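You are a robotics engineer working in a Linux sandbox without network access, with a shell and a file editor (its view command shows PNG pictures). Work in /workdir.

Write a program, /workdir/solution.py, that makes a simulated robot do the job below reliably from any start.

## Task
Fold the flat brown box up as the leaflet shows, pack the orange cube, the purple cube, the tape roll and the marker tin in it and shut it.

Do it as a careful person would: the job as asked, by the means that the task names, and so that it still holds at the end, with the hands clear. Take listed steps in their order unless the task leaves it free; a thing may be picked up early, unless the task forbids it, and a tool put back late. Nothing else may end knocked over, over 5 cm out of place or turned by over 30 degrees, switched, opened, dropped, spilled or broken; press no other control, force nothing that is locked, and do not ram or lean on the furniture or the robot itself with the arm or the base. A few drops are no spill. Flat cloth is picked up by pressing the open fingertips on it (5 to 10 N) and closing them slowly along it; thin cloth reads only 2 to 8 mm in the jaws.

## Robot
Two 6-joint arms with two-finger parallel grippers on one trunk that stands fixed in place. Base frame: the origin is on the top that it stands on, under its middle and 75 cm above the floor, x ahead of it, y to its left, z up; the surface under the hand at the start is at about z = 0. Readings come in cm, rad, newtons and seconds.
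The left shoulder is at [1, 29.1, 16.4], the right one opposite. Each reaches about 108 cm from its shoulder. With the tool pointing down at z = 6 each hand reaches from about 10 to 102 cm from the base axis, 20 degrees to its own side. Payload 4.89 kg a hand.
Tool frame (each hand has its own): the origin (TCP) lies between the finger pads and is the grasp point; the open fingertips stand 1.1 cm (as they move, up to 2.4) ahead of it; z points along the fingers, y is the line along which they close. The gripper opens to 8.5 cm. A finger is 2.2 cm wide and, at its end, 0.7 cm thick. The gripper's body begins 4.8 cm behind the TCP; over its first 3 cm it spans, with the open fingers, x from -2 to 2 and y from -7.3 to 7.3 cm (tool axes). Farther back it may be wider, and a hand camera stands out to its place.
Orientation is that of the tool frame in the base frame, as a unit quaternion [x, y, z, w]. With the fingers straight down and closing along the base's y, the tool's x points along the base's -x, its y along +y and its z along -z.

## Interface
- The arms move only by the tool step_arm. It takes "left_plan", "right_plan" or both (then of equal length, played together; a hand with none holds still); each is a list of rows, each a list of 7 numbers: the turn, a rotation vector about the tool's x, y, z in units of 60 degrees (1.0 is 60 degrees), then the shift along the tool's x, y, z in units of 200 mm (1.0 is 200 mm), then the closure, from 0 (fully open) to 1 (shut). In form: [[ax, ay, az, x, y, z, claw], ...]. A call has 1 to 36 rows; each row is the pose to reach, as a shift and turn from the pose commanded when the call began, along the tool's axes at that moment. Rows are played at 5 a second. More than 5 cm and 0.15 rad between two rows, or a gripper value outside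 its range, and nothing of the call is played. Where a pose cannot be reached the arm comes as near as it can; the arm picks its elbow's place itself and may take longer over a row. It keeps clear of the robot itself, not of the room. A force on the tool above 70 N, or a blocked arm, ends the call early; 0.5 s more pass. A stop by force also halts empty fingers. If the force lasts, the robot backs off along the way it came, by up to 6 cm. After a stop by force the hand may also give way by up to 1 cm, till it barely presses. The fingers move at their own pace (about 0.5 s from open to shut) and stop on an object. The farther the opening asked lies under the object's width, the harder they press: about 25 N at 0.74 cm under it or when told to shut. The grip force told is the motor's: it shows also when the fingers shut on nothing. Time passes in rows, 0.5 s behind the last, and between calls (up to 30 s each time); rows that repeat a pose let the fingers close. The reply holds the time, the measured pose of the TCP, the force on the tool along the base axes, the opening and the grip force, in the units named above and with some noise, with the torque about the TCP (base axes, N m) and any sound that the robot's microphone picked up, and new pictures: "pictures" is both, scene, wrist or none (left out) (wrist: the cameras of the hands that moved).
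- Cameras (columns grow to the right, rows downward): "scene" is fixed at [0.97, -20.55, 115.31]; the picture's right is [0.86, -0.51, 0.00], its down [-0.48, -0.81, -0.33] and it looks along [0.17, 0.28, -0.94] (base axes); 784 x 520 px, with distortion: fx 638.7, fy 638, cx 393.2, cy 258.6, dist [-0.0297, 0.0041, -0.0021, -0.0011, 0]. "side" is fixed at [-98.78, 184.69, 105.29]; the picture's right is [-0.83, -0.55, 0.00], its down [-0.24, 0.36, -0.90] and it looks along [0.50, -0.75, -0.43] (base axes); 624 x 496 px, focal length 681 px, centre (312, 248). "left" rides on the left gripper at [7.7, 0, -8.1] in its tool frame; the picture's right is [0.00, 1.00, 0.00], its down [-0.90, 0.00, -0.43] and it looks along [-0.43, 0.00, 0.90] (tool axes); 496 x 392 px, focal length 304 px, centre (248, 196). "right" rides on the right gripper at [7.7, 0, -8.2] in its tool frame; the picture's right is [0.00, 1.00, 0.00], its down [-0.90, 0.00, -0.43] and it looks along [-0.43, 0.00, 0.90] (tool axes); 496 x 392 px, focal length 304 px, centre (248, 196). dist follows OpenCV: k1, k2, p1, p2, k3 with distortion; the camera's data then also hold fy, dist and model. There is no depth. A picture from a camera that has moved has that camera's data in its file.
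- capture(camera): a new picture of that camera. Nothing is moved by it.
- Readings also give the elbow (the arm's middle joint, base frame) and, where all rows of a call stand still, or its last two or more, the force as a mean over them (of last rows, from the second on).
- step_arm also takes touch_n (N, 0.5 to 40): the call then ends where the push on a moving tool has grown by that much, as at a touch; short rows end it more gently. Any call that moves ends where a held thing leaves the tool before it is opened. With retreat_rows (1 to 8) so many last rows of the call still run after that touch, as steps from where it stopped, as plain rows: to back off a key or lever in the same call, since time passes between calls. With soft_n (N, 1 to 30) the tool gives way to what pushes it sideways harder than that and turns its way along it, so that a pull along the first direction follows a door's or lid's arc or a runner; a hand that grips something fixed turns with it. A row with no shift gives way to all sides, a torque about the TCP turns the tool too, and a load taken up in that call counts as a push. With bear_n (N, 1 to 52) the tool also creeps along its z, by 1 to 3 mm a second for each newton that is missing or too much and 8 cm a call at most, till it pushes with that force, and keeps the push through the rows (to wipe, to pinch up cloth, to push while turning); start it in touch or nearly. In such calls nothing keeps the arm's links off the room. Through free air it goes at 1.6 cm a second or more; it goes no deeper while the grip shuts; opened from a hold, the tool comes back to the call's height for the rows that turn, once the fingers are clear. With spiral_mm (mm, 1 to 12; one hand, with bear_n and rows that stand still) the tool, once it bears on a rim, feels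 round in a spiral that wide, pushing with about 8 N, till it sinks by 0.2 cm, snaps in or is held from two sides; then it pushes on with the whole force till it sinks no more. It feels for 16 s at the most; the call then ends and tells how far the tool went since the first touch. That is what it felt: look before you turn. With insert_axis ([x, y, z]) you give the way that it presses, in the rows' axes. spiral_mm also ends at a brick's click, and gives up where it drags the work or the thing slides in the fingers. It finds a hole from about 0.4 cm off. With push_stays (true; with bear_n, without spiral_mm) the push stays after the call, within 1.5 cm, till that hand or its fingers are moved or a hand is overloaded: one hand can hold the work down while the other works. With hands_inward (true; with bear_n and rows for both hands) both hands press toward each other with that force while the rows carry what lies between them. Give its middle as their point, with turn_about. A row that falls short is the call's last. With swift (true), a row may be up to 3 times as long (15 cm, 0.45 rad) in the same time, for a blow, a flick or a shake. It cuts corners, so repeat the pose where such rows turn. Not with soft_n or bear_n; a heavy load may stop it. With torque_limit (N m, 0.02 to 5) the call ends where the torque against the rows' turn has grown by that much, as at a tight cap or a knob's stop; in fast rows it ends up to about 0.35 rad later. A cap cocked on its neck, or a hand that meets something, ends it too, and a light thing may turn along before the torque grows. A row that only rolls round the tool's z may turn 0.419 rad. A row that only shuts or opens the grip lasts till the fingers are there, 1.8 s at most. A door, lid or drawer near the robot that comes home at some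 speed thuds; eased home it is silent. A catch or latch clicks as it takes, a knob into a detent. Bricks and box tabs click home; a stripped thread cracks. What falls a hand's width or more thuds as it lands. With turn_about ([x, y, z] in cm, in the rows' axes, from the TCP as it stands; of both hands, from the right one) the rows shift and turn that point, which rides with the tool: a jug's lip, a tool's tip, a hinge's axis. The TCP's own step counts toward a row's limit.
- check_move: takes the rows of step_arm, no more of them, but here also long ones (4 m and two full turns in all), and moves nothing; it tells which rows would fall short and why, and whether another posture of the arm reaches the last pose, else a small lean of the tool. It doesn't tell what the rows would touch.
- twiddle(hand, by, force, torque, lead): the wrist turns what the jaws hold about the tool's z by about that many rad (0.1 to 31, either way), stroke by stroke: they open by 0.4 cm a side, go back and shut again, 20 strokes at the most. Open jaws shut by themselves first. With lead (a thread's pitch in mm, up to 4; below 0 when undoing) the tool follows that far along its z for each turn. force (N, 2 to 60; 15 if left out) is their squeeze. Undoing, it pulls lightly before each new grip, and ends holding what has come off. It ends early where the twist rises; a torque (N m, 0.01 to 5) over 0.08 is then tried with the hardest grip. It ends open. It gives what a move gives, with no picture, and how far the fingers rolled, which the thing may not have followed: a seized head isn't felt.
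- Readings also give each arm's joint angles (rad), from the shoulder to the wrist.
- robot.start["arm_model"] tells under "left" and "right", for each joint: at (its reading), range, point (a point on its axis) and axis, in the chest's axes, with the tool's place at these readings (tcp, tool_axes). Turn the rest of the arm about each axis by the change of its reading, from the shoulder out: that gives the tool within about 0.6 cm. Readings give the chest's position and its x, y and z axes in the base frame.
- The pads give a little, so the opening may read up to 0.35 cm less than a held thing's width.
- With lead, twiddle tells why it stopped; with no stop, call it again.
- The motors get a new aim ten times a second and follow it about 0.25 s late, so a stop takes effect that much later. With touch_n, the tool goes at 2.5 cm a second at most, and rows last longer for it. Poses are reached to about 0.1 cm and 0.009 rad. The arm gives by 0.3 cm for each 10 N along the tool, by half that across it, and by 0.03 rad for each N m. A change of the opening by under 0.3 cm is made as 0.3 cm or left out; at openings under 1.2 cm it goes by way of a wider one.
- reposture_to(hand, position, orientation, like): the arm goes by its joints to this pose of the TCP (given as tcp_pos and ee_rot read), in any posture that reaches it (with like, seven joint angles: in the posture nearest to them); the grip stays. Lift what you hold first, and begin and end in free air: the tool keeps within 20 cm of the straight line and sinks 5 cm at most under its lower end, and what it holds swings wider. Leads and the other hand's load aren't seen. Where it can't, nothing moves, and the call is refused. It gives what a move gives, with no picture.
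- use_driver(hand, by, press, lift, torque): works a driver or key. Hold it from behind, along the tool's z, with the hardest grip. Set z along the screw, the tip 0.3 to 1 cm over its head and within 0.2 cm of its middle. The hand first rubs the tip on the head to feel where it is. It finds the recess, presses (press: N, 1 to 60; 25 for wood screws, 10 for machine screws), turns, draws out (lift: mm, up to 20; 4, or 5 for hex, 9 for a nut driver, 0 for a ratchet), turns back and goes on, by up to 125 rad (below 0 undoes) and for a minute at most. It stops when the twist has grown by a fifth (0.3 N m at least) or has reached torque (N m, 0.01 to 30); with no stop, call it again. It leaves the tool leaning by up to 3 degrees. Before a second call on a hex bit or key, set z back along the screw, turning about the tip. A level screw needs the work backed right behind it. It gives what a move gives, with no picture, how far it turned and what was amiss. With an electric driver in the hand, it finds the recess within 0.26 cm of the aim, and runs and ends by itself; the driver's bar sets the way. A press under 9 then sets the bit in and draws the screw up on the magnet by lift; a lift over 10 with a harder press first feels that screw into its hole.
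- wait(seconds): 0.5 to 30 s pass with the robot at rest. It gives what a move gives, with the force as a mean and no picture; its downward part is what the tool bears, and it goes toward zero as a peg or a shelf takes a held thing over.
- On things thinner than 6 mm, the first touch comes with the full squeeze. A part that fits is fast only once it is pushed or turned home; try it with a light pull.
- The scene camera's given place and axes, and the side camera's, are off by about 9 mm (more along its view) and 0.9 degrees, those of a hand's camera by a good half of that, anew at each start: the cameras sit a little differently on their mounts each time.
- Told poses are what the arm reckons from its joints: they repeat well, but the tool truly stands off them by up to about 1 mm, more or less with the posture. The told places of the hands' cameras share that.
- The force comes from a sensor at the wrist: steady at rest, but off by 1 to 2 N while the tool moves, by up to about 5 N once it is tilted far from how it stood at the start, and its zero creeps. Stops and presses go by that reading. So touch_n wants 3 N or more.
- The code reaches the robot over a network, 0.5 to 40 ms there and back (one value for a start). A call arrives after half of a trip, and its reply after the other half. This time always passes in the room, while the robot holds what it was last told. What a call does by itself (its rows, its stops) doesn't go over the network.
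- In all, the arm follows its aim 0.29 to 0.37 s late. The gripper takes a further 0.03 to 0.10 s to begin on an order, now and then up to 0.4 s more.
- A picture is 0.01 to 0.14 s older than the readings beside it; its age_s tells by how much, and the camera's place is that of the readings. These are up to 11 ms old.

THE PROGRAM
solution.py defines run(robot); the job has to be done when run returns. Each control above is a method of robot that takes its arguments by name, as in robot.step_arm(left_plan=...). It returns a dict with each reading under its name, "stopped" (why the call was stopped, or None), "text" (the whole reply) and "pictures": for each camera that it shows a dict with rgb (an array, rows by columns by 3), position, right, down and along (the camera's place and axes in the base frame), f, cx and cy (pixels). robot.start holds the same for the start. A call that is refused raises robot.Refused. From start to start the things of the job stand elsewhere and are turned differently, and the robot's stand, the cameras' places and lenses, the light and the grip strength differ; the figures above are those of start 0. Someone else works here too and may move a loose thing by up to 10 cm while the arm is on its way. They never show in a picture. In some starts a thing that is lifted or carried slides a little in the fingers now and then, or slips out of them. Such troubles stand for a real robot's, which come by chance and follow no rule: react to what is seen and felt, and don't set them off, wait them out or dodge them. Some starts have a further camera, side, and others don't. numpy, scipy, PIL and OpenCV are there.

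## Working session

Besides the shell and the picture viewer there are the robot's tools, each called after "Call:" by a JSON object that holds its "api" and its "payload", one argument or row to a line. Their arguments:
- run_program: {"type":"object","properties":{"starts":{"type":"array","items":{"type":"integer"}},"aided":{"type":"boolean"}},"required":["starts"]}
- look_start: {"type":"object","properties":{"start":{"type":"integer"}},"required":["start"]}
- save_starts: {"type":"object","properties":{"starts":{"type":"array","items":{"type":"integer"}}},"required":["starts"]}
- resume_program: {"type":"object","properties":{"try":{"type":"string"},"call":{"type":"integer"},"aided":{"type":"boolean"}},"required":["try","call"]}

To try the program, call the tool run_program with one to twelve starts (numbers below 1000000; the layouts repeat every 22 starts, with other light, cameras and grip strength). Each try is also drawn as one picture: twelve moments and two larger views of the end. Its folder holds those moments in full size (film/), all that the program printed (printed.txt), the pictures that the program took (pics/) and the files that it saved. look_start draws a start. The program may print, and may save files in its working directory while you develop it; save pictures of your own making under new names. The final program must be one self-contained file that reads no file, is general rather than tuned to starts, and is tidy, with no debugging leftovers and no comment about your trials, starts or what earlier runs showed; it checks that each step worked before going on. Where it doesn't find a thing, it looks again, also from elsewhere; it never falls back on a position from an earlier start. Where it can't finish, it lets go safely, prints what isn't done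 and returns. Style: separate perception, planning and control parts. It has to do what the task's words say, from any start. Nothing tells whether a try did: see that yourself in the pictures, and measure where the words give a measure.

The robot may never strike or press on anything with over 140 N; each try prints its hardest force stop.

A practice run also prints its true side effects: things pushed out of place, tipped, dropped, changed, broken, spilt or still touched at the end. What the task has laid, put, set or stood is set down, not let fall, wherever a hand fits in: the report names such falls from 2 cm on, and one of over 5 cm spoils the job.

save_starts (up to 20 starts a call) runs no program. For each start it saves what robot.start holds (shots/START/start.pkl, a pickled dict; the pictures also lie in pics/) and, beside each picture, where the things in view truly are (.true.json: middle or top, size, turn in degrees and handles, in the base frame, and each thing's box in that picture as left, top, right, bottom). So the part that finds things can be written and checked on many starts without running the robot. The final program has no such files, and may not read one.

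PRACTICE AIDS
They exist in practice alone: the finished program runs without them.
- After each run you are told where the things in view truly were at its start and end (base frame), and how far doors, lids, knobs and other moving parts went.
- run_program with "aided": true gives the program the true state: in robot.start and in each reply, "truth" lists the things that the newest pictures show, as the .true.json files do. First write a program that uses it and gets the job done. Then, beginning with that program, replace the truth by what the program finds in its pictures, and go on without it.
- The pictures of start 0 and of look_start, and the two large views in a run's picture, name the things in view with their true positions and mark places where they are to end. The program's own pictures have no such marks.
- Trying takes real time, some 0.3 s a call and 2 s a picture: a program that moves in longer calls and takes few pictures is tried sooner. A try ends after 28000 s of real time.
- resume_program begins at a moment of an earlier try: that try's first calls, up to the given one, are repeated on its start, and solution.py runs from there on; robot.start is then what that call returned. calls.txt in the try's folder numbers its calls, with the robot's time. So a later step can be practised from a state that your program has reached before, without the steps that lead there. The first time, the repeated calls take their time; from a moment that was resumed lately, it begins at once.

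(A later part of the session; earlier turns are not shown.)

```bash
cd /workdir && cat src/40_strokes.py
```

```text
# ======================================================================================
# Planning: the strokes that fold the box, in the box's frame
# ======================================================================================
# A role is one hand's share in a stroke: alternative rows of key poses, each with its room toward
# the box and its cost. A helper's `beside` names the worker's key poses that it has to keep clear of.
# A role that `presses` needs the table under its last pose. A variant's `errand` holds the balls of an arm
# that is busy elsewhere on the table, and that the box must leave room for.
Role = namedtuple("Role", "poses claw rooms costs beside presses", defaults=[False])
Variant = namedtuple("Variant", "offset work helps hands errand", defaults=[HANDS, None])
Stroke = namedtuple("Stroke", "name variants points tall")
Flap = namedtuple("Flap", "crease outward length offsets pins")  # pins: along the crease and behind it

SIGN = {"right": 1.0, "left": -1.0}
FLAPS = {"right side": Flap(9.4 * X, X, 5.0, (0, -5, 5), [(0, 16), (-5, 16), (5, 16)]),
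         "left side": Flap(-9.4 * X, -X, 5.0, (0, -5, 5), [(0, 16), (-5, 16), (5, 16)]),
         "inner": Flap(-15.2 * Y, -Y, 5.15, (0,), [(0, 18.5), (0, 22)]),
         "flap": Flap(33.7 * Y, Y, 4.0, (0, -5, 5), [(0, 15), (-6, 15), (6, 15), (-6, 11), (6, 11)])}
PEAKS = {"side": 152, "ear": 145, "inner": 115, "flap": 112, "wing": 155}  # card springs back by about 0.4
HELD = {"back": 47, "lid": 28, "flap": 172}  # the creases while a hand holds the lid
LET_GO = {"back": 43, "lid": 23, "flap": 104}
LID_PANELS = ("lid", "flap", "right wing", "left wing")
WALL_CLAW = claw_for(3.4)
FINGER = 0.63  # from the tool's axis to the outer face of the shut fingers
RIM_Y, RIM_Z = -9.55, 5.3
FLOOR_PINS = [(0, -3, CARD), (0, -5.5, CARD), (-5, -4, CARD), (5, -4, CARD)]
SLOTS = np.array([(x, y, CARD) for y in (-3.6, 3.8) for x in (-3.8, 3.8)])
RIDING_WIDTH = 6.4
LID_GRIP = 14.8  # how far from its crease the fingertips hold the lid
# Taking the lid: its slope, the fingertip's depth under its edge, the wrist's lean, and the fingers' opening.
SQUEEZING = [(120, 0.8, 25, 3.0), (108, 0.8, 12, 3.0), (98, 1.0, 0, 3.0), (92, 1.5, 0, 2.8), (90, 2.1, 0, 2.4),
             (90, 2.9, 0, 1.6), (90, 18.7 - LID_GRIP, 0, 1.1), (89.7, 18.7 - LID_GRIP, 0, 1.0)]


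def orientations(facings, leans=(), towards=(), cost=1.0):
    """Orientations with their costs."""
    tilts = [(0, 0)] + list(product(leans, towards))
    return [(upright(facing, lean, toward), cost * lean / 20) for lean, toward in tilts for facing in facings]


PIN_TURNS = orientations(range(0, 360, 45), (12, 24), range(0, 360, 45), 0.5)


def make_role(rows, claw=1.0, beside=None, shapes=(), touching=()):
    """A role from pairs of key poses and cost. Those that would hit the box in one of `shapes` are left out."""
    poses, costs = np.array([poses for poses, _ in rows]), np.array([cost for _, cost in rows])
    blocks = [block for angles in shapes for name, block in raised_blocks(angles).items() if name not in touching]
    gaps = (blocks_distance(gripper_balls(poses, claw), blocks) - RADII[GRIPPER]).min(-1)
    rooms = gaps.min(-1) + 1.2
    free = (rooms > 0) & (gaps[:, 0] > 0.3)
    return Role(poses[free], claw, rooms[free], costs[free], beside)


def tips_at(points, R, claw=1.0):
    return [at_tip(point, R, claw) for point in points]


def pin_role(points, shapes, beside, touching=(), turns=PIN_TURNS):
    """Pressing on the box with the shut fingers."""
    rows = [(tips_at([np.add(p, 7 * Z), p], R), cost) for p in points for R, cost in turns]
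    return make_role(rows, 1.0, beside, shapes, touching)._replace(presses=True)


def tall_blocks(shapes):
    return [(T, half) for angles in shapes for T, half in raised_blocks(angles).values() if T[2, 3] > 7.0]


def make_stroke(name, variants, shapes, sway=(np.eye(4),)):
    """`shapes` are the crease angles that the box goes through, `sway` the ways it may shift meanwhile."""
    points = np.concatenate([apply(T, box_points(angles)) for angles in shapes for T in sway])
    return Stroke(name, variants, points, tall_blocks(shapes))


def flap_point(flap, offset, out, z):
    """The place `out` beyond a flap's crease and `offset` along it."""
    return flap.crease + np.cross(Z, flap.outward) * offset + flap.outward * out + Z * z


def pressing_point(flap, offset, deg):
    """Where the shut fingertips hold a flap folded by this angle."""
    reach, (cos, sin, _) = flap.length - 1.0, heading(deg)
    return flap_point(flap, offset, reach * cos + CARD / 2 * sin + FINGER, reach * sin + CARD / 2 * (1 - cos))


def flap_stroke(name, angles):
    """Lifts a flat flap by its edge and folds it over. The inner wall then draws the front wall up."""
    flap, peak = FLAPS[name], PEAKS[name.split()[-1]]
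    along = np.degrees(np.arctan2(*flap.outward[1::-1])) + np.array([90, -90])
    shapes = [{**angles, name: deg} for deg in (0, 15, 60, 100, peak)]
    shapes += [{**angles, "front": deg} for deg in (15, 45, 90) if name == "inner"]
    variants = []
    for offset in flap.offsets:
        tips = [flap_point(flap, offset, flap.length + 1.5, z) for z in (8, 0)] + [pressing_point(flap, offset, peak)]
        tips += [flap_point(flap, offset, 3.0, flap.length + 4.0)] + [(0, -11, 13), (0, -9.9, 8)] * (name == "inner")
        work = make_role([(tips_at(tips, R), cost + abs(offset) / 20) for R, cost in orientations(along, (10,), along, 2)])
        pins = [flap_point(flap, at, -back, CARD) for at, back in flap.pins if at == offset or name == "flap"]
        variants.append(Variant(offset, work, [pin_role(pins, shapes, range(len(tips)))]))
    return make_stroke(name, variants, shapes)


def ear_signs(name):
    return SIGN[name.split()[0]], 1.0 if "back" in name else -1.0


def ear_path(name, angles, R, count):
    """The fingertips' way round an ear's crease, from outside the side wall."""
    (sx, sy), radius, peak = ear_signs(name), 4.6, PEAKS["ear"]
    crease_x = 9.4 + 3.0 * heading(angles[PANELS[name].parent])[0]
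    normal = heading(peak) * [sx, sy, 0]
    half = 1.1 * abs(normal @ R[:, 0]) + FINGER * abs(normal @ R[:, 1]) + CARD / 2 + 2.2 * max(normal @ R[:, 2], 0)
    sweep = np.radians(np.linspace(-35, peak - np.degrees(np.arcsin(half / radius)), count))
    return np.column_stack([sx * (crease_x - radius * np.sin(sweep)), sy * (9.55 + radius * np.cos(sweep)),
                            np.full(count, 2.0)])


def ear_stroke(name, angles):
    """Sweeps an ear inward. The wrist may only lean outward: fingers that overhang the ear would jam it."""
    sx, sy = ear_signs(name)
    shapes = [{**angles, name: deg} for deg in (0, 45, 90)]
    rows, outward = [], np.degrees(np.arctan2(sy, sx))
    for R, cost in orientations(range(0, 360, 45), (9, 20), outward + np.array([-45, 0, 45]), 2):
        tips = ear_path(name, angles, R, 3)
        rows.append((tips_at([tips[0] + 7 * Z, *tips, tips[1] + 6 * Z], R), cost))
    pins = [(x * sx, y * sy, CARD) for x, y in [(-5, 0), (0, -5), (5, -5), (-5, -5)]]
    return make_stroke(name, [Variant(0, make_role(rows), [pin_role(pins, shapes, range(5))])], shapes)


def roll_stroke(name, angles):
    """Rolls the inner wall over the ears and pinches it, while the other hand presses its tabs home."""
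    shapes = [angles, {**angles, "front": 90, "inner": 30}]
    variants = []
    for x in (5, -5):
        tips = [(x, -19, 12), (x, -17, 7.5), (x, -6.8, 5.8), (x, RIM_Y, 2.0)]
        work = make_role([(tips_at(tips, R), cost) for R, cost in orientations((0, 180), (10,), (0, 180), 2)], 0.6)
        pin = pin_role([(-0.6 * x, 5, CARD), (-x, 3, CARD)], shapes, (0, 2, 3))
        press = pin_role([(-1.2 * x, RIM_Y, RIM_Z)], (), (3,), turns=orientations(range(0, 360, 45), (10,), (0, 180), 2))
        variants.append(Variant(x, work, [pin, press]))
    return make_stroke(name, variants, shapes)


def stands_up(angles):
    return angles["back"] > 10


def behind_lid(angles, deg, depth):
    """A point just behind the lid, `depth` under its far edge, with the lid pushed from rest to this slope.
    A back wall that has been raised before takes its share of the turn."""
    back = angles["back"] + 0.45 * (deg - slope(angles)) * stands_up(angles)
    below = np.interp(deg, [75, 90], [0, 1]) * (heading(deg)[0] * Y + (heading(deg)[1] - 1) * Z) + Z
    edge = apply(panel_frame("lid", {"back": back, "lid": deg - back}), [0, 33.7, CARD / 2])
    return edge + 0.2 * Y - depth * below


def slope(angles):
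    """The lid's angle against the table."""
    return angles["back"] + angles["lid"]


def riding_pose(R, point, lean, width=RIDING_WIDTH):
    """The pose with the inner edge of the rear fingertip at a point and the wrist leaning back."""
    R, rear = turn(-X, lean) @ R, np.sign(R[1, 1])
    return at_tip(point + 0.35 * rear * R[:, 1], R, claw_for(width), rear)


def swing(angles):
    """The slope that the lid needs before the fingers can close over its flap."""
    return 120 if angles["flap"] < 85 else 92


def riding_way(angles):
    """The rear fingertip's places, and the leans, that swing the lid up."""
    start, end = slope(angles), swing(angles)
    degs, lifted = np.linspace(start, end, int(abs(end - start)) // 4 + 2), max(start, 40)
    first = np.interp(start, [0, 8, 30], [0.1, 1.0, 1.8])
    depths = np.interp(degs, [lifted, (lifted + end) / 2, end], [first, 1.2, 0.8])
    return np.array([behind_lid(angles, *both) for both in zip(degs, depths)]), np.interp(degs, [end - 40, end], [10, 25])


def squeezing_poses(R, x, angles):
    """The poses in which the fingers close over the flap of the lid that they have swung up."""
    return [riding_pose(R, behind_lid(angles, min(deg, swing(angles)), depth) + x * X, lean, width)
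            for deg, depth, lean, width in SQUEEZING]


def holding_pose(R, x, angles, lean):
    """The pose of a hand that took the upright lid with orientation R, `x` from its middle."""
    return at_tip(apply(panel_frame("lid", angles), [x, 15 + LID_GRIP, CARD]), turn(-X, lean) @ R)


def raising_pose(R, x, back, squeeze=0.0):
    """The hand leans against the lid's crease, which would otherwise give in place of the back wall's.
    The weaker its grip, the more it has to."""
    angles = {"back": back, "lid": 90 - back + np.interp(back, [0, 50, 82], [0, 2, 4])}
    return holding_pose(R, x, angles, np.interp(back, [30, 82], [0, np.interp(squeeze, [13, 32], [20, 14])]))


def lid_stroke(name, angles):
    """Swings the lid up, takes hold of it and stands the back wall up by it. A lid that has to be taken
    once more is taken in a way that lets the other hand fold the named wing on the spot."""
    slopes = [deg for deg in (10, 45, 105, 120) if slope(angles) < deg <= swing(angles)]
    shapes = [angles, {**angles, **HELD}] + [{**angles, "back": back, "lid": 90 - back} for back in (0, 90)]
    shapes += [{**angles, "lid": deg - angles["back"]} for deg in slopes]
    (points, leans), variants = riding_way(angles), []
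    keys = [(points[0] + [0, 3, 8], leans[0]), (points[0] + [0, 3, 0.5], leans[0])]
    keys += [(points[i], leans[i]) for i in (len(points) // 2, -1)]
    helps = [pin_role(FLOOR_PINS, shapes, (0, 3, 4, 5, 6, 7))]
    if stands_up(angles):
        helps.append(wing_role(name, {**angles, **HELD}))
    for x in (0, -2, 2):
        rows = [([riding_pose(R, point + x * X, lean) for point, lean in keys] + [squeezing_poses(R, x, angles)[2]]
                 + [raising_pose(R, x, 0), raising_pose(R, x, 82), holding_pose(R, x, HELD, 90 - slope(HELD))], cost + abs(x) / 3)
                for R, cost in orientations((0, 180), (10, 20), (0, 180), 0.6)]
        variants.append(Variant(x, make_role(rows, 0.5), helps))
    return make_stroke(name, variants, shapes)


FINGER_CORNERS = np.array([(x, side * y, z) for x in (-1.1, 1.1) for side in (-1, 1)
                           for y, z in ((FINGER, 0), (1.2, -0.7), (1.2, -1.6))])
HELD_AXES = turn(-X, 90 - slope(HELD))  # from the upright lid to the held one
HELD_GRIP = apply(panel_frame("lid", HELD), [0, 15 + LID_GRIP, CARD])


def wing_point(sign, R, deg):
    """Where the shut fingertips hold a wing of the held lid at an angle.
    Their inner corner bears on it far from its crease, where the push twists the lid least."""
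    along, normal = heading(-deg) * [sign, 1, 0], heading(90 - deg) * [sign, 1, 0]
    corners = FINGER_CORNERS @ R.T @ HELD_AXES
    bearing = np.exp(-corners @ (normal + np.interp(deg, [30, 90], [0.5, 0]) * along) / 0.2)
    reach = np.interp(deg, [45, 80, 115, 140], [3.3, 2.5, 2.5, 3.0]) - bearing @ (corners @ along) / bearing.sum()
    offset = [8.85 * sign, 0.15, -0.3] + reach * along + (CARD / 2 - (corners @ normal).min()) * normal
    return HELD_GRIP + HELD_AXES @ offset


def wing_role(name, angles):
    sign = SIGN[name.split()[0]]
    turns = orientations(range(0, 360, 45), (15, 30, 45), [270 + sign * deg for deg in (0, 40, 80, 110)], 0.4)
    turns = [(HELD_AXES @ R, cost) for R, cost in turns]
    paths = [([wing_point(sign, R, deg) for deg in (-25, 30, 90, PEAKS["wing"])], R, cost) for R, cost in turns]
    rows = [(tips_at([tips[0] + 6 * Z, *tips], R), cost) for tips, R, cost in paths]
    return make_role(rows, 1.0, (-1,), [angles], (name,))


def wing_stroke(name, angles, holder, hold):
    """Folds a wing while the other hand holds the lid in the pose `hold`. The box sways meanwhile."""
    variant = Variant(0, make_role([([hold], 0.0)]), [wing_role(name, angles)], (holder,))
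    return make_stroke(name, [variant], [angles, {**angles, **LET_GO}], [hinge(HELD_GRIP, Z, deg) for deg in (-4, 4)])


def grasp_poses(name, places, facings, lean):
    """Poses above and at a good in these places. The wrist leans about the line on which the fingers close."""
    good, (cos, sin, _) = GOODS[name], heading(abs(lean))
    depth = (good.height / 2 - 0.35 - 1.1 * sin) / cos
    turns = [upright(facing, lean, facing) for facing in facings]
    poses = np.array([at_tip(place + good.height / 2 * Z + depth * R[:, 2], R, claw_for(good.width))
                      for place in places for R in turns])
    return np.stack([shifted(poses, 9 * Z), poses], 1)


def pack_stroke(scene, name):
    """Sets a good down in the box. A variant's offset is the pair of poses in which its hand takes the good up."""
    good, lying, variants = GOODS[name], scene.goods[name], []
    around = replace(scene, goods={key: T for key, T in scene.goods.items() if key != name})
    slots = [slot for slot in SLOTS if goods_distance(slot, scene.packed) > good.radius + 0.5]
    for hand, lean in product(HANDS, (0, 12, -12, 22, -22)):
        picks = grasp_poses(name, [lying[:3, 3]], yaw_of(lying) + np.arange(0, 360, good.period), lean)
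        rooms, balls = arm_room(around, hand, picks, claw_for(good.width + 2.5))
        rooms, beside_box = rooms.min(1), np.nan_to_num((scene.box_distance(balls) - BULK).min((1, 2)))
        best = np.argmax(np.minimum(rooms, AMPLE) + np.clip(beside_box, -1, 1) - 99 * (rooms <= 0))
< truncated lines 268-347 >
...oke, variant, hand, bound):
    tall, work, best = [(scene.box @ T, half) for T, half in stroke.tall], variant.work, None
    rows, rooms, balls = role_options(scene, work, hand, tall, bound)
    helpers = []
    for role in variant.helps if len(rows) else ():
        helpers.append((role, *role_options(scene, role, other(hand), tall, bound)))
        if not len(helpers[-1][1]):
            return None
    for row, room, keys in list(zip(rows, rooms, balls))[:6]:
        cost, helps, leeway = work.costs[row], [], 0.0
        for role, help_rows, help_rooms, help_balls in helpers:
            if room - cost <= bound:
                break
            apart = np.min([ball_gaps(help_balls, GUARD, keys[key], GUARD).min(1) for key in role.beside], 0)
            both = np.minimum(apart, help_rooms)
            j = np.argmax(both - role.costs[help_rows] + 0.02 * np.minimum(apart, 8))
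            room, leeway = min(room, both[j]), max(leeway, role.costs[help_rows[j]])
            helps.append(role.poses[help_rows[j]])
        if len(helps) == len(helpers) and room - cost - leeway > bound:
            best = Plan(room - cost - leeway, room, stroke, hand, variant.offset, work.poses[row], helps)
            bound = best.score
    return best


def plan_stroke(scene, stroke, bound=-3.0):
    """The best choice of hands and poses for a stroke with the box where it lies; None if none beats `bound`."""
    best = None
    for variant in stroke.variants:
        if variant.errand is not None and (scene.box_distance(variant.errand) - BULK).min() < 0.3:
            continue
        for hand in variant.hands:
            best = plan_variant(scene, stroke, variant, hand, best.score if best else bound) or best
    return best


# ======================================================================================
# Planning: where the box has to lie, and how it gets there
# ======================================================================================
class Table:
    """The room around the box at every place of a lattice, and the cheapest ways there from where it lies.
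    `holding` names a hand that has to come along, and its pose on the box."""
    XS, YS, YAWS = np.arange(6.0, 47), np.arange(-32.0, 35), np.arange(-100.0, 101, 5)
    CELL, RIM, LEVELS = 0.5, 45.0, (0.0, 2 * CARD, 6.0)

    def __init__(self, scene, holding=None):
        xs, ys = (np.arange(a[0] - self.RIM, a[-1] + self.RIM, self.CELL) for a in (self.XS, self.YS))
        ground = np.stack([*np.meshgrid(xs, ys, indexing="ij"), np.full((len(xs), len(ys)), 0.5)], -1)
        self.scene, self.holding, self.corner, self.points = scene, holding, ground[0, 0, :2], box_points(scene.angles)
        tray = [] if scene.tray is None else [(scene.tray, np.array([*TRAY_SIZE / 2, 9]))]
        low = np.minimum(scene.furniture_distance(ground), blocks_distance(ground, tray)) - 0.5
        feet = rod_distance(ground, footprints(10.2 if self.points[:, 2].max() > 2 else 8.0))
        high = scene.furniture_distance(ground + self.LEVELS[2] * Z) - 0.5
        self.maps = np.array([low, np.minimum(low, feet), np.minimum(high, feet)], np.float32)

    def maps_for(self, points):
        """Pairs of distance map and points. High card passes over the tray. Flat card may lie under the robot's
        feet, as it does at the start, but the middle of the floor has to stay clear of them."""
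        points = np.concatenate([points, ring(4.0, 1.0, 12)])
        levels = np.digitize(points[:, 2], self.LEVELS[1:])
        return [(distances, np.unique((points[levels == k, :2] / self.CELL).round(), axis=0) * self.CELL)
                for k, distances in enumerate(self.maps)]

    def holder_room(self, places):
        if self.holding is None:
            return np.full(len(places), 99.0)
        (hand, hold), tall = self.holding, tall_blocks([self.scene.angles])
        return np.concatenate([arm_room(self.scene, hand, part @ hold, 1.0, [(part @ T, half) for T, half in tall])[0] - 0.7
                               for part in np.array_split(places, len(places) // 2000 + 1)])

    def room_at(self, places, points):
        rooms = []
        for distances, part in self.maps_for(points):
            cells = (apply_all(places, np.column_stack([part, 0 * part[:, 0]]))[..., :2] - self.corner) / self.CELL
            rooms.append(ndimage.map_coordinates(distances, np.moveaxis(cells, -1, 0), order=1, mode="nearest")
                         .min(-1, initial=99.0))
        return np.minimum.reduce([*rooms, self.holder_room(places)])

    def room_all_over(self, points):
        rooms = np.full((len(self.XS), len(self.YS), len(self.YAWS)), 99.0, np.float32)
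        for (distances, part), (k, yaw) in product(self.maps_for(points), enumerate(self.YAWS)):
            room = rooms[..., k].copy()
            for i, j in ((part @ turn(Z, yaw)[:2, :2].T + self.RIM) / self.CELL).round().astype(int):
                np.minimum(room, distances[i::2, j::2][:len(self.XS), :len(self.YS)], out=room)
            rooms[..., k] = room
        return rooms

    def place(self, node):
        return planar(self.XS[node[0]], self.YS[node[1]], self.YAWS[node[2]])

    def explore(self):
        """Finds the effort of sliding the box to each place. Narrow passages count many times over."""
        rooms, box = self.room_all_over(self.points), self.scene.box
        if self.holding is not None:
            rooms[rooms > -2] = np.minimum(rooms[rooms > -2], self.holder_room(np.array([*map(self.place, np.argwhere(rooms > -2))])))
        here = tuple(np.abs(axis - value).argmin() for axis, value in
                     zip((self.XS, self.YS, self.YAWS), (*box[:2, 3], yaw_of(box))))
        toll = np.where(rooms >= min(-0.7, rooms[here] - 0.4), 1 + np.maximum(2 - rooms, 0) ** 4, np.inf)
        number, links = np.arange(rooms.size).reshape(rooms.shape), []
        for step in list(product((1, 0, -1), repeat=3))[:13]:
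            a, b = (tuple(slice(max(-s * way, 0), n - max(s * way, 0)) for s, n in zip(step, rooms.shape)) for way in (1, -1))
            length = np.linalg.norm(np.multiply(step, (1, 1, 1.3))) * (toll[a] + toll[b]) / 2
            free = np.isfinite(length)
            links.append((length[free], number[a][free], number[b][free]))
        lengths, starts, ends = map(np.concatenate, zip(*links))
        graph = sparse.csr_matrix((lengths, (starts, ends)), (rooms.size,) * 2)
        effort, self.before = dijkstra(graph, False, number[here], return_predecessors=True)
        self.effort = effort.reshape(rooms.shape)

    def best_place(self, stroke, samples=150):
        """The reachable place where a stroke has most room for little effort: its node and the plan there."""
        rooms, rng = self.room_all_over(stroke.points), np.random.default_rng(0)
        penalty = 0.5 * np.maximum(2.0 - rooms, 0) + 0.01 * self.effort + 0.1 * np.maximum(12 - self.XS, 0)[:, None, None]
        penalty[rooms < 0.3] = np.inf
        nodes = np.argwhere(np.isfinite(penalty))
        nodes = nodes[rng.permutation(len(nodes))[:samples]]
        found, tried = [(-6.0, None, None)], set()

        def consider(node, bound):
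            node = tuple(np.clip(node, 0, np.array(rooms.shape) - 1))
            if node not in tried and bound + penalty[node] < AMPLE:
                tried.add(node)
                plan = plan_stroke(replace(self.scene, box=self.place(node)), stroke, bound + penalty[node])
                if plan and plan.score - penalty[node] > found[-1][0]:
                    found.append((plan.score - penalty[node], node, plan))
                    found.sort(key=lambda entry: -entry[0])

        for node in sorted(map(tuple, nodes), key=lambda node: penalty[node]):
            consider(node, found[0][0] - 0.7 * (found[0][0] < 1.0))
        for spread in np.linspace(3.0, 0.7, samples if len(found) > 1 else 0):
            node = found[rng.integers(min(len(found) - 1, int(spread + 0.5)))][1]
            consider(node + rng.normal(0, spread, 3).round().astype(int), found[0][0] + 0.05)
        return found[0]

    def best_of(self, strokes):
        """The best place for the first of some strokes that has a good one, or else for any."""
        best = (-9.0, None, None)
        for stroke in strokes:
            best = max(best, self.best_place(stroke), key=lambda entry: entry[0])
            if best[0] > 1.0:
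                break
        if best[2] is None or best[2].room < 0.2:
            best = max([best, self.best_place(strokes[0], 700)], key=lambda entry: entry[0])
        if best[2] is None or best[2].room < 0:
            raise Failed(f"there is no place with room for the {strokes[0].name}")
        return best

    def way_to(self, node):
        """Places, about 1 cm apart, from where the box lies to a node, straight wherever that is no tighter."""
        numbers = [np.ravel_multi_index(node, self.effort.shape)]
        while self.before[numbers[-1]] >= 0:
            numbers.append(self.before[numbers[-1]])
        stops = [self.scene.box] + [self.place(np.unravel_index(n, self.effort.shape)) for n in numbers[-2::-1] or numbers]
        rooms, way, i = np.minimum(self.room_at(np.array(stops), self.points), 2.0), [stops[0]], 0
        while i < len(stops) - 1:
            for j in range(len(stops) - 1, i, -1):
                distance, angle = gap(stops[i], stops[j])
                line = np.array([blend(stops[i], stops[j], s) for s in np.linspace(0, 1, int(distance + 15 * angle) + 2)])
                needed = np.interp(np.linspace(i, j, len(line)), range(len(rooms)), rooms) - 0.4
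                if j == i + 1 or (self.room_at(line, self.points) >= needed).all():
                    way, i = way + list(line[1:]), j
                    break
        return np.array(way)


def sliding_role(angles):
    """The grips by which the box can be slid: a pinch on a standing wall, or open fingers on the flat blank."""
    walls = [((9.4 * s, y), 90) for side, s in SIGN.items() if angles[side + " side"] > 55 for y in (-4, 0, 4)]
    walls += [((x, RIM_Y), 0) for x in (-4, 0, 4) if angles["rim"] > 70]
    rows = [(tips_at([(*spot, 10), (*spot, 2.8)], R), cost + 0.8 * (along == 0)) for spot, along in walls
            for R, cost in orientations((along, along + 180), (12, 24), (along, along + 180))]
    if rows:
        return make_role(rows, WALL_CLAW, None, [angles], [name for name in PANELS if name not in LID_PANELS])
    return make_role([(tips_at([(x, y, 7), (x, y, CARD)], R, 0.0), np.hypot(x, y - 7) / 8) for x in (-4, 0, 4)
                      for y in (-3, 2, 7, 12, 17) for R, _ in orientations(range(0, 360, 45))], 0.0)


def plan_slide(scene, way):
    """The hand and grip that take the box farthest along a way: the hand, its key poses, and how many places."""
    role, tall, best = sliding_role(scene.angles), tall_blocks([scene.angles]), (-99.0, None, None, 0)
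    for hand in HANDS:
        alive, rooms, last = np.arange(len(role.poses)), np.minimum(role.rooms, AMPLE), None
        for count, place in enumerate(way, 1):
            poses = place @ role.poses[alive]
            room = arm_room(scene, hand, poses, role.claw, [(place @ T, half) for T, half in tall])[0].min(1)
            roll = joints_for(hand, poses[:, 1])[:, 5]
            good = (room > 0.5) & (np.abs(roll - (roll if last is None else last)) < 1)
            alive, rooms, last = alive[good], np.minimum(rooms, room)[good], roll[good]
            if not len(alive):
                break
            scores = 0.25 * count + 2.0 * (count == len(way)) + rooms - role.costs[alive]
            if count > 1 and scores.max() > best[0]:
                best = (scores.max(), hand, role.poses[alive[scores.argmax()]], count)
    return best[1:] + (role.claw,)


# ======================================================================================
# Planning: where to look from
# ======================================================================================
CAMERA = np.array([7.7, 0, -8.1])
SIGHT = unit([-0.26, 0, 0.97])  # the middle of what the fingers leave free of the picture


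def stands_out(eyes, points, angles):
    """Which points have no part of the box, in this shape, before or behind them as seen from each eye."""
    covered = False
    for name, panel in PANELS.items():
        T = np.linalg.inv(panel_frame(name, angles) @ pose(CARD / 2 * Z))
        start, end = apply(T, eyes)[:, None], apply(T, points)
        hit = (start + (end - start) * start[..., 2:] / (start - end)[..., 2:])[..., :2]
        covered |= ((hit > panel.outline.min(0) - 0.3) & (hit < panel.outline.max(0) + 0.3)).all(-1)
    return ~covered


def telltale_area(box, eyes, shows, shapes):
    """The area by which the outlines of two shapes of the box differ as seen from each eye."""
    eyes, area = apply(np.linalg.inv(box), eyes), 0.0
    for (angles, others), (name, panel) in product((shapes, shapes[::-1]), PANELS.items()):
        frame, middle = panel_frame(name, angles), panel.outline.mean(0)
        if not np.allclose(frame, panel_frame(name, others), atol=0.1):
            points = apply(frame, edge_points(middle + 0.7 * (panel.outline - middle), 2.5, CARD / 2))
            facing = np.abs(unit(points - eyes[:, None]) @ frame[:3, 2])
            telling = stands_out(eyes, points, others) & shows(apply(box, points))
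            area += np.ptp(panel.outline, axis=0).prod() * (facing * telling).mean(1)
    return area


def plan_views(scene, hand, q, claw, neighbour, points, distances, shapes):
    """Poses from which a hand's camera sees the points and can tell the first of some shapes of the box
    from the others. They come best first, each with its merit."""
    turns = np.array([upright(facing, lean, facing + toward) for facing in range(0, 360, 30)
                      for lean, toward in ((0, 0), (15, 0), (18, 90), (18, 180), (18, 270))])
    middle = (points.min(0) + points.max(0)) / 2
    poses = np.array([pose(middle - R @ (CAMERA + distance * SIGHT), R) for R in turns for distance in distances])
    goals = joints_for(hand, poses)
    free = clearance(scene, hand, goals, claw, neighbour) > 2.0
    poses, goals = poses[free], goals[free]
    eyes, own = poses[:, :3, 3] + poses[:, :3, :3] @ CAMERA, balls_of(hand, goals, claw)

    def shows(points):
        rays = (points - eyes[:, None]) @ poses[:, :3, :3] @ turn(Y, -25.5)
        framed = (np.abs(rays[..., 0]) < 0.6 * rays[..., 2]) & (np.abs(rays[..., 1]) < 0.77 * rays[..., 2])
        return framed & ~hidden_by(eyes, points, own, RADII + 0.3) & ~hidden_by(eyes, points, neighbour, RADII + 0.8)

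    telling = 1.0
    for shape in shapes[1:]:
        telling = np.minimum(telling, 0.4 + telltale_area(scene.box, eyes, shows, (shapes[0], shape)) / 12)
    merit = telling * shows(points).mean(1) - 0.05 * np.linalg.norm(goals - q, axis=1)
    merit -= 0.004 * np.linalg.norm(eyes - middle, axis=1)
    return [(merit[i], hand, poses[i]) for i in np.argsort(-merit)]
```

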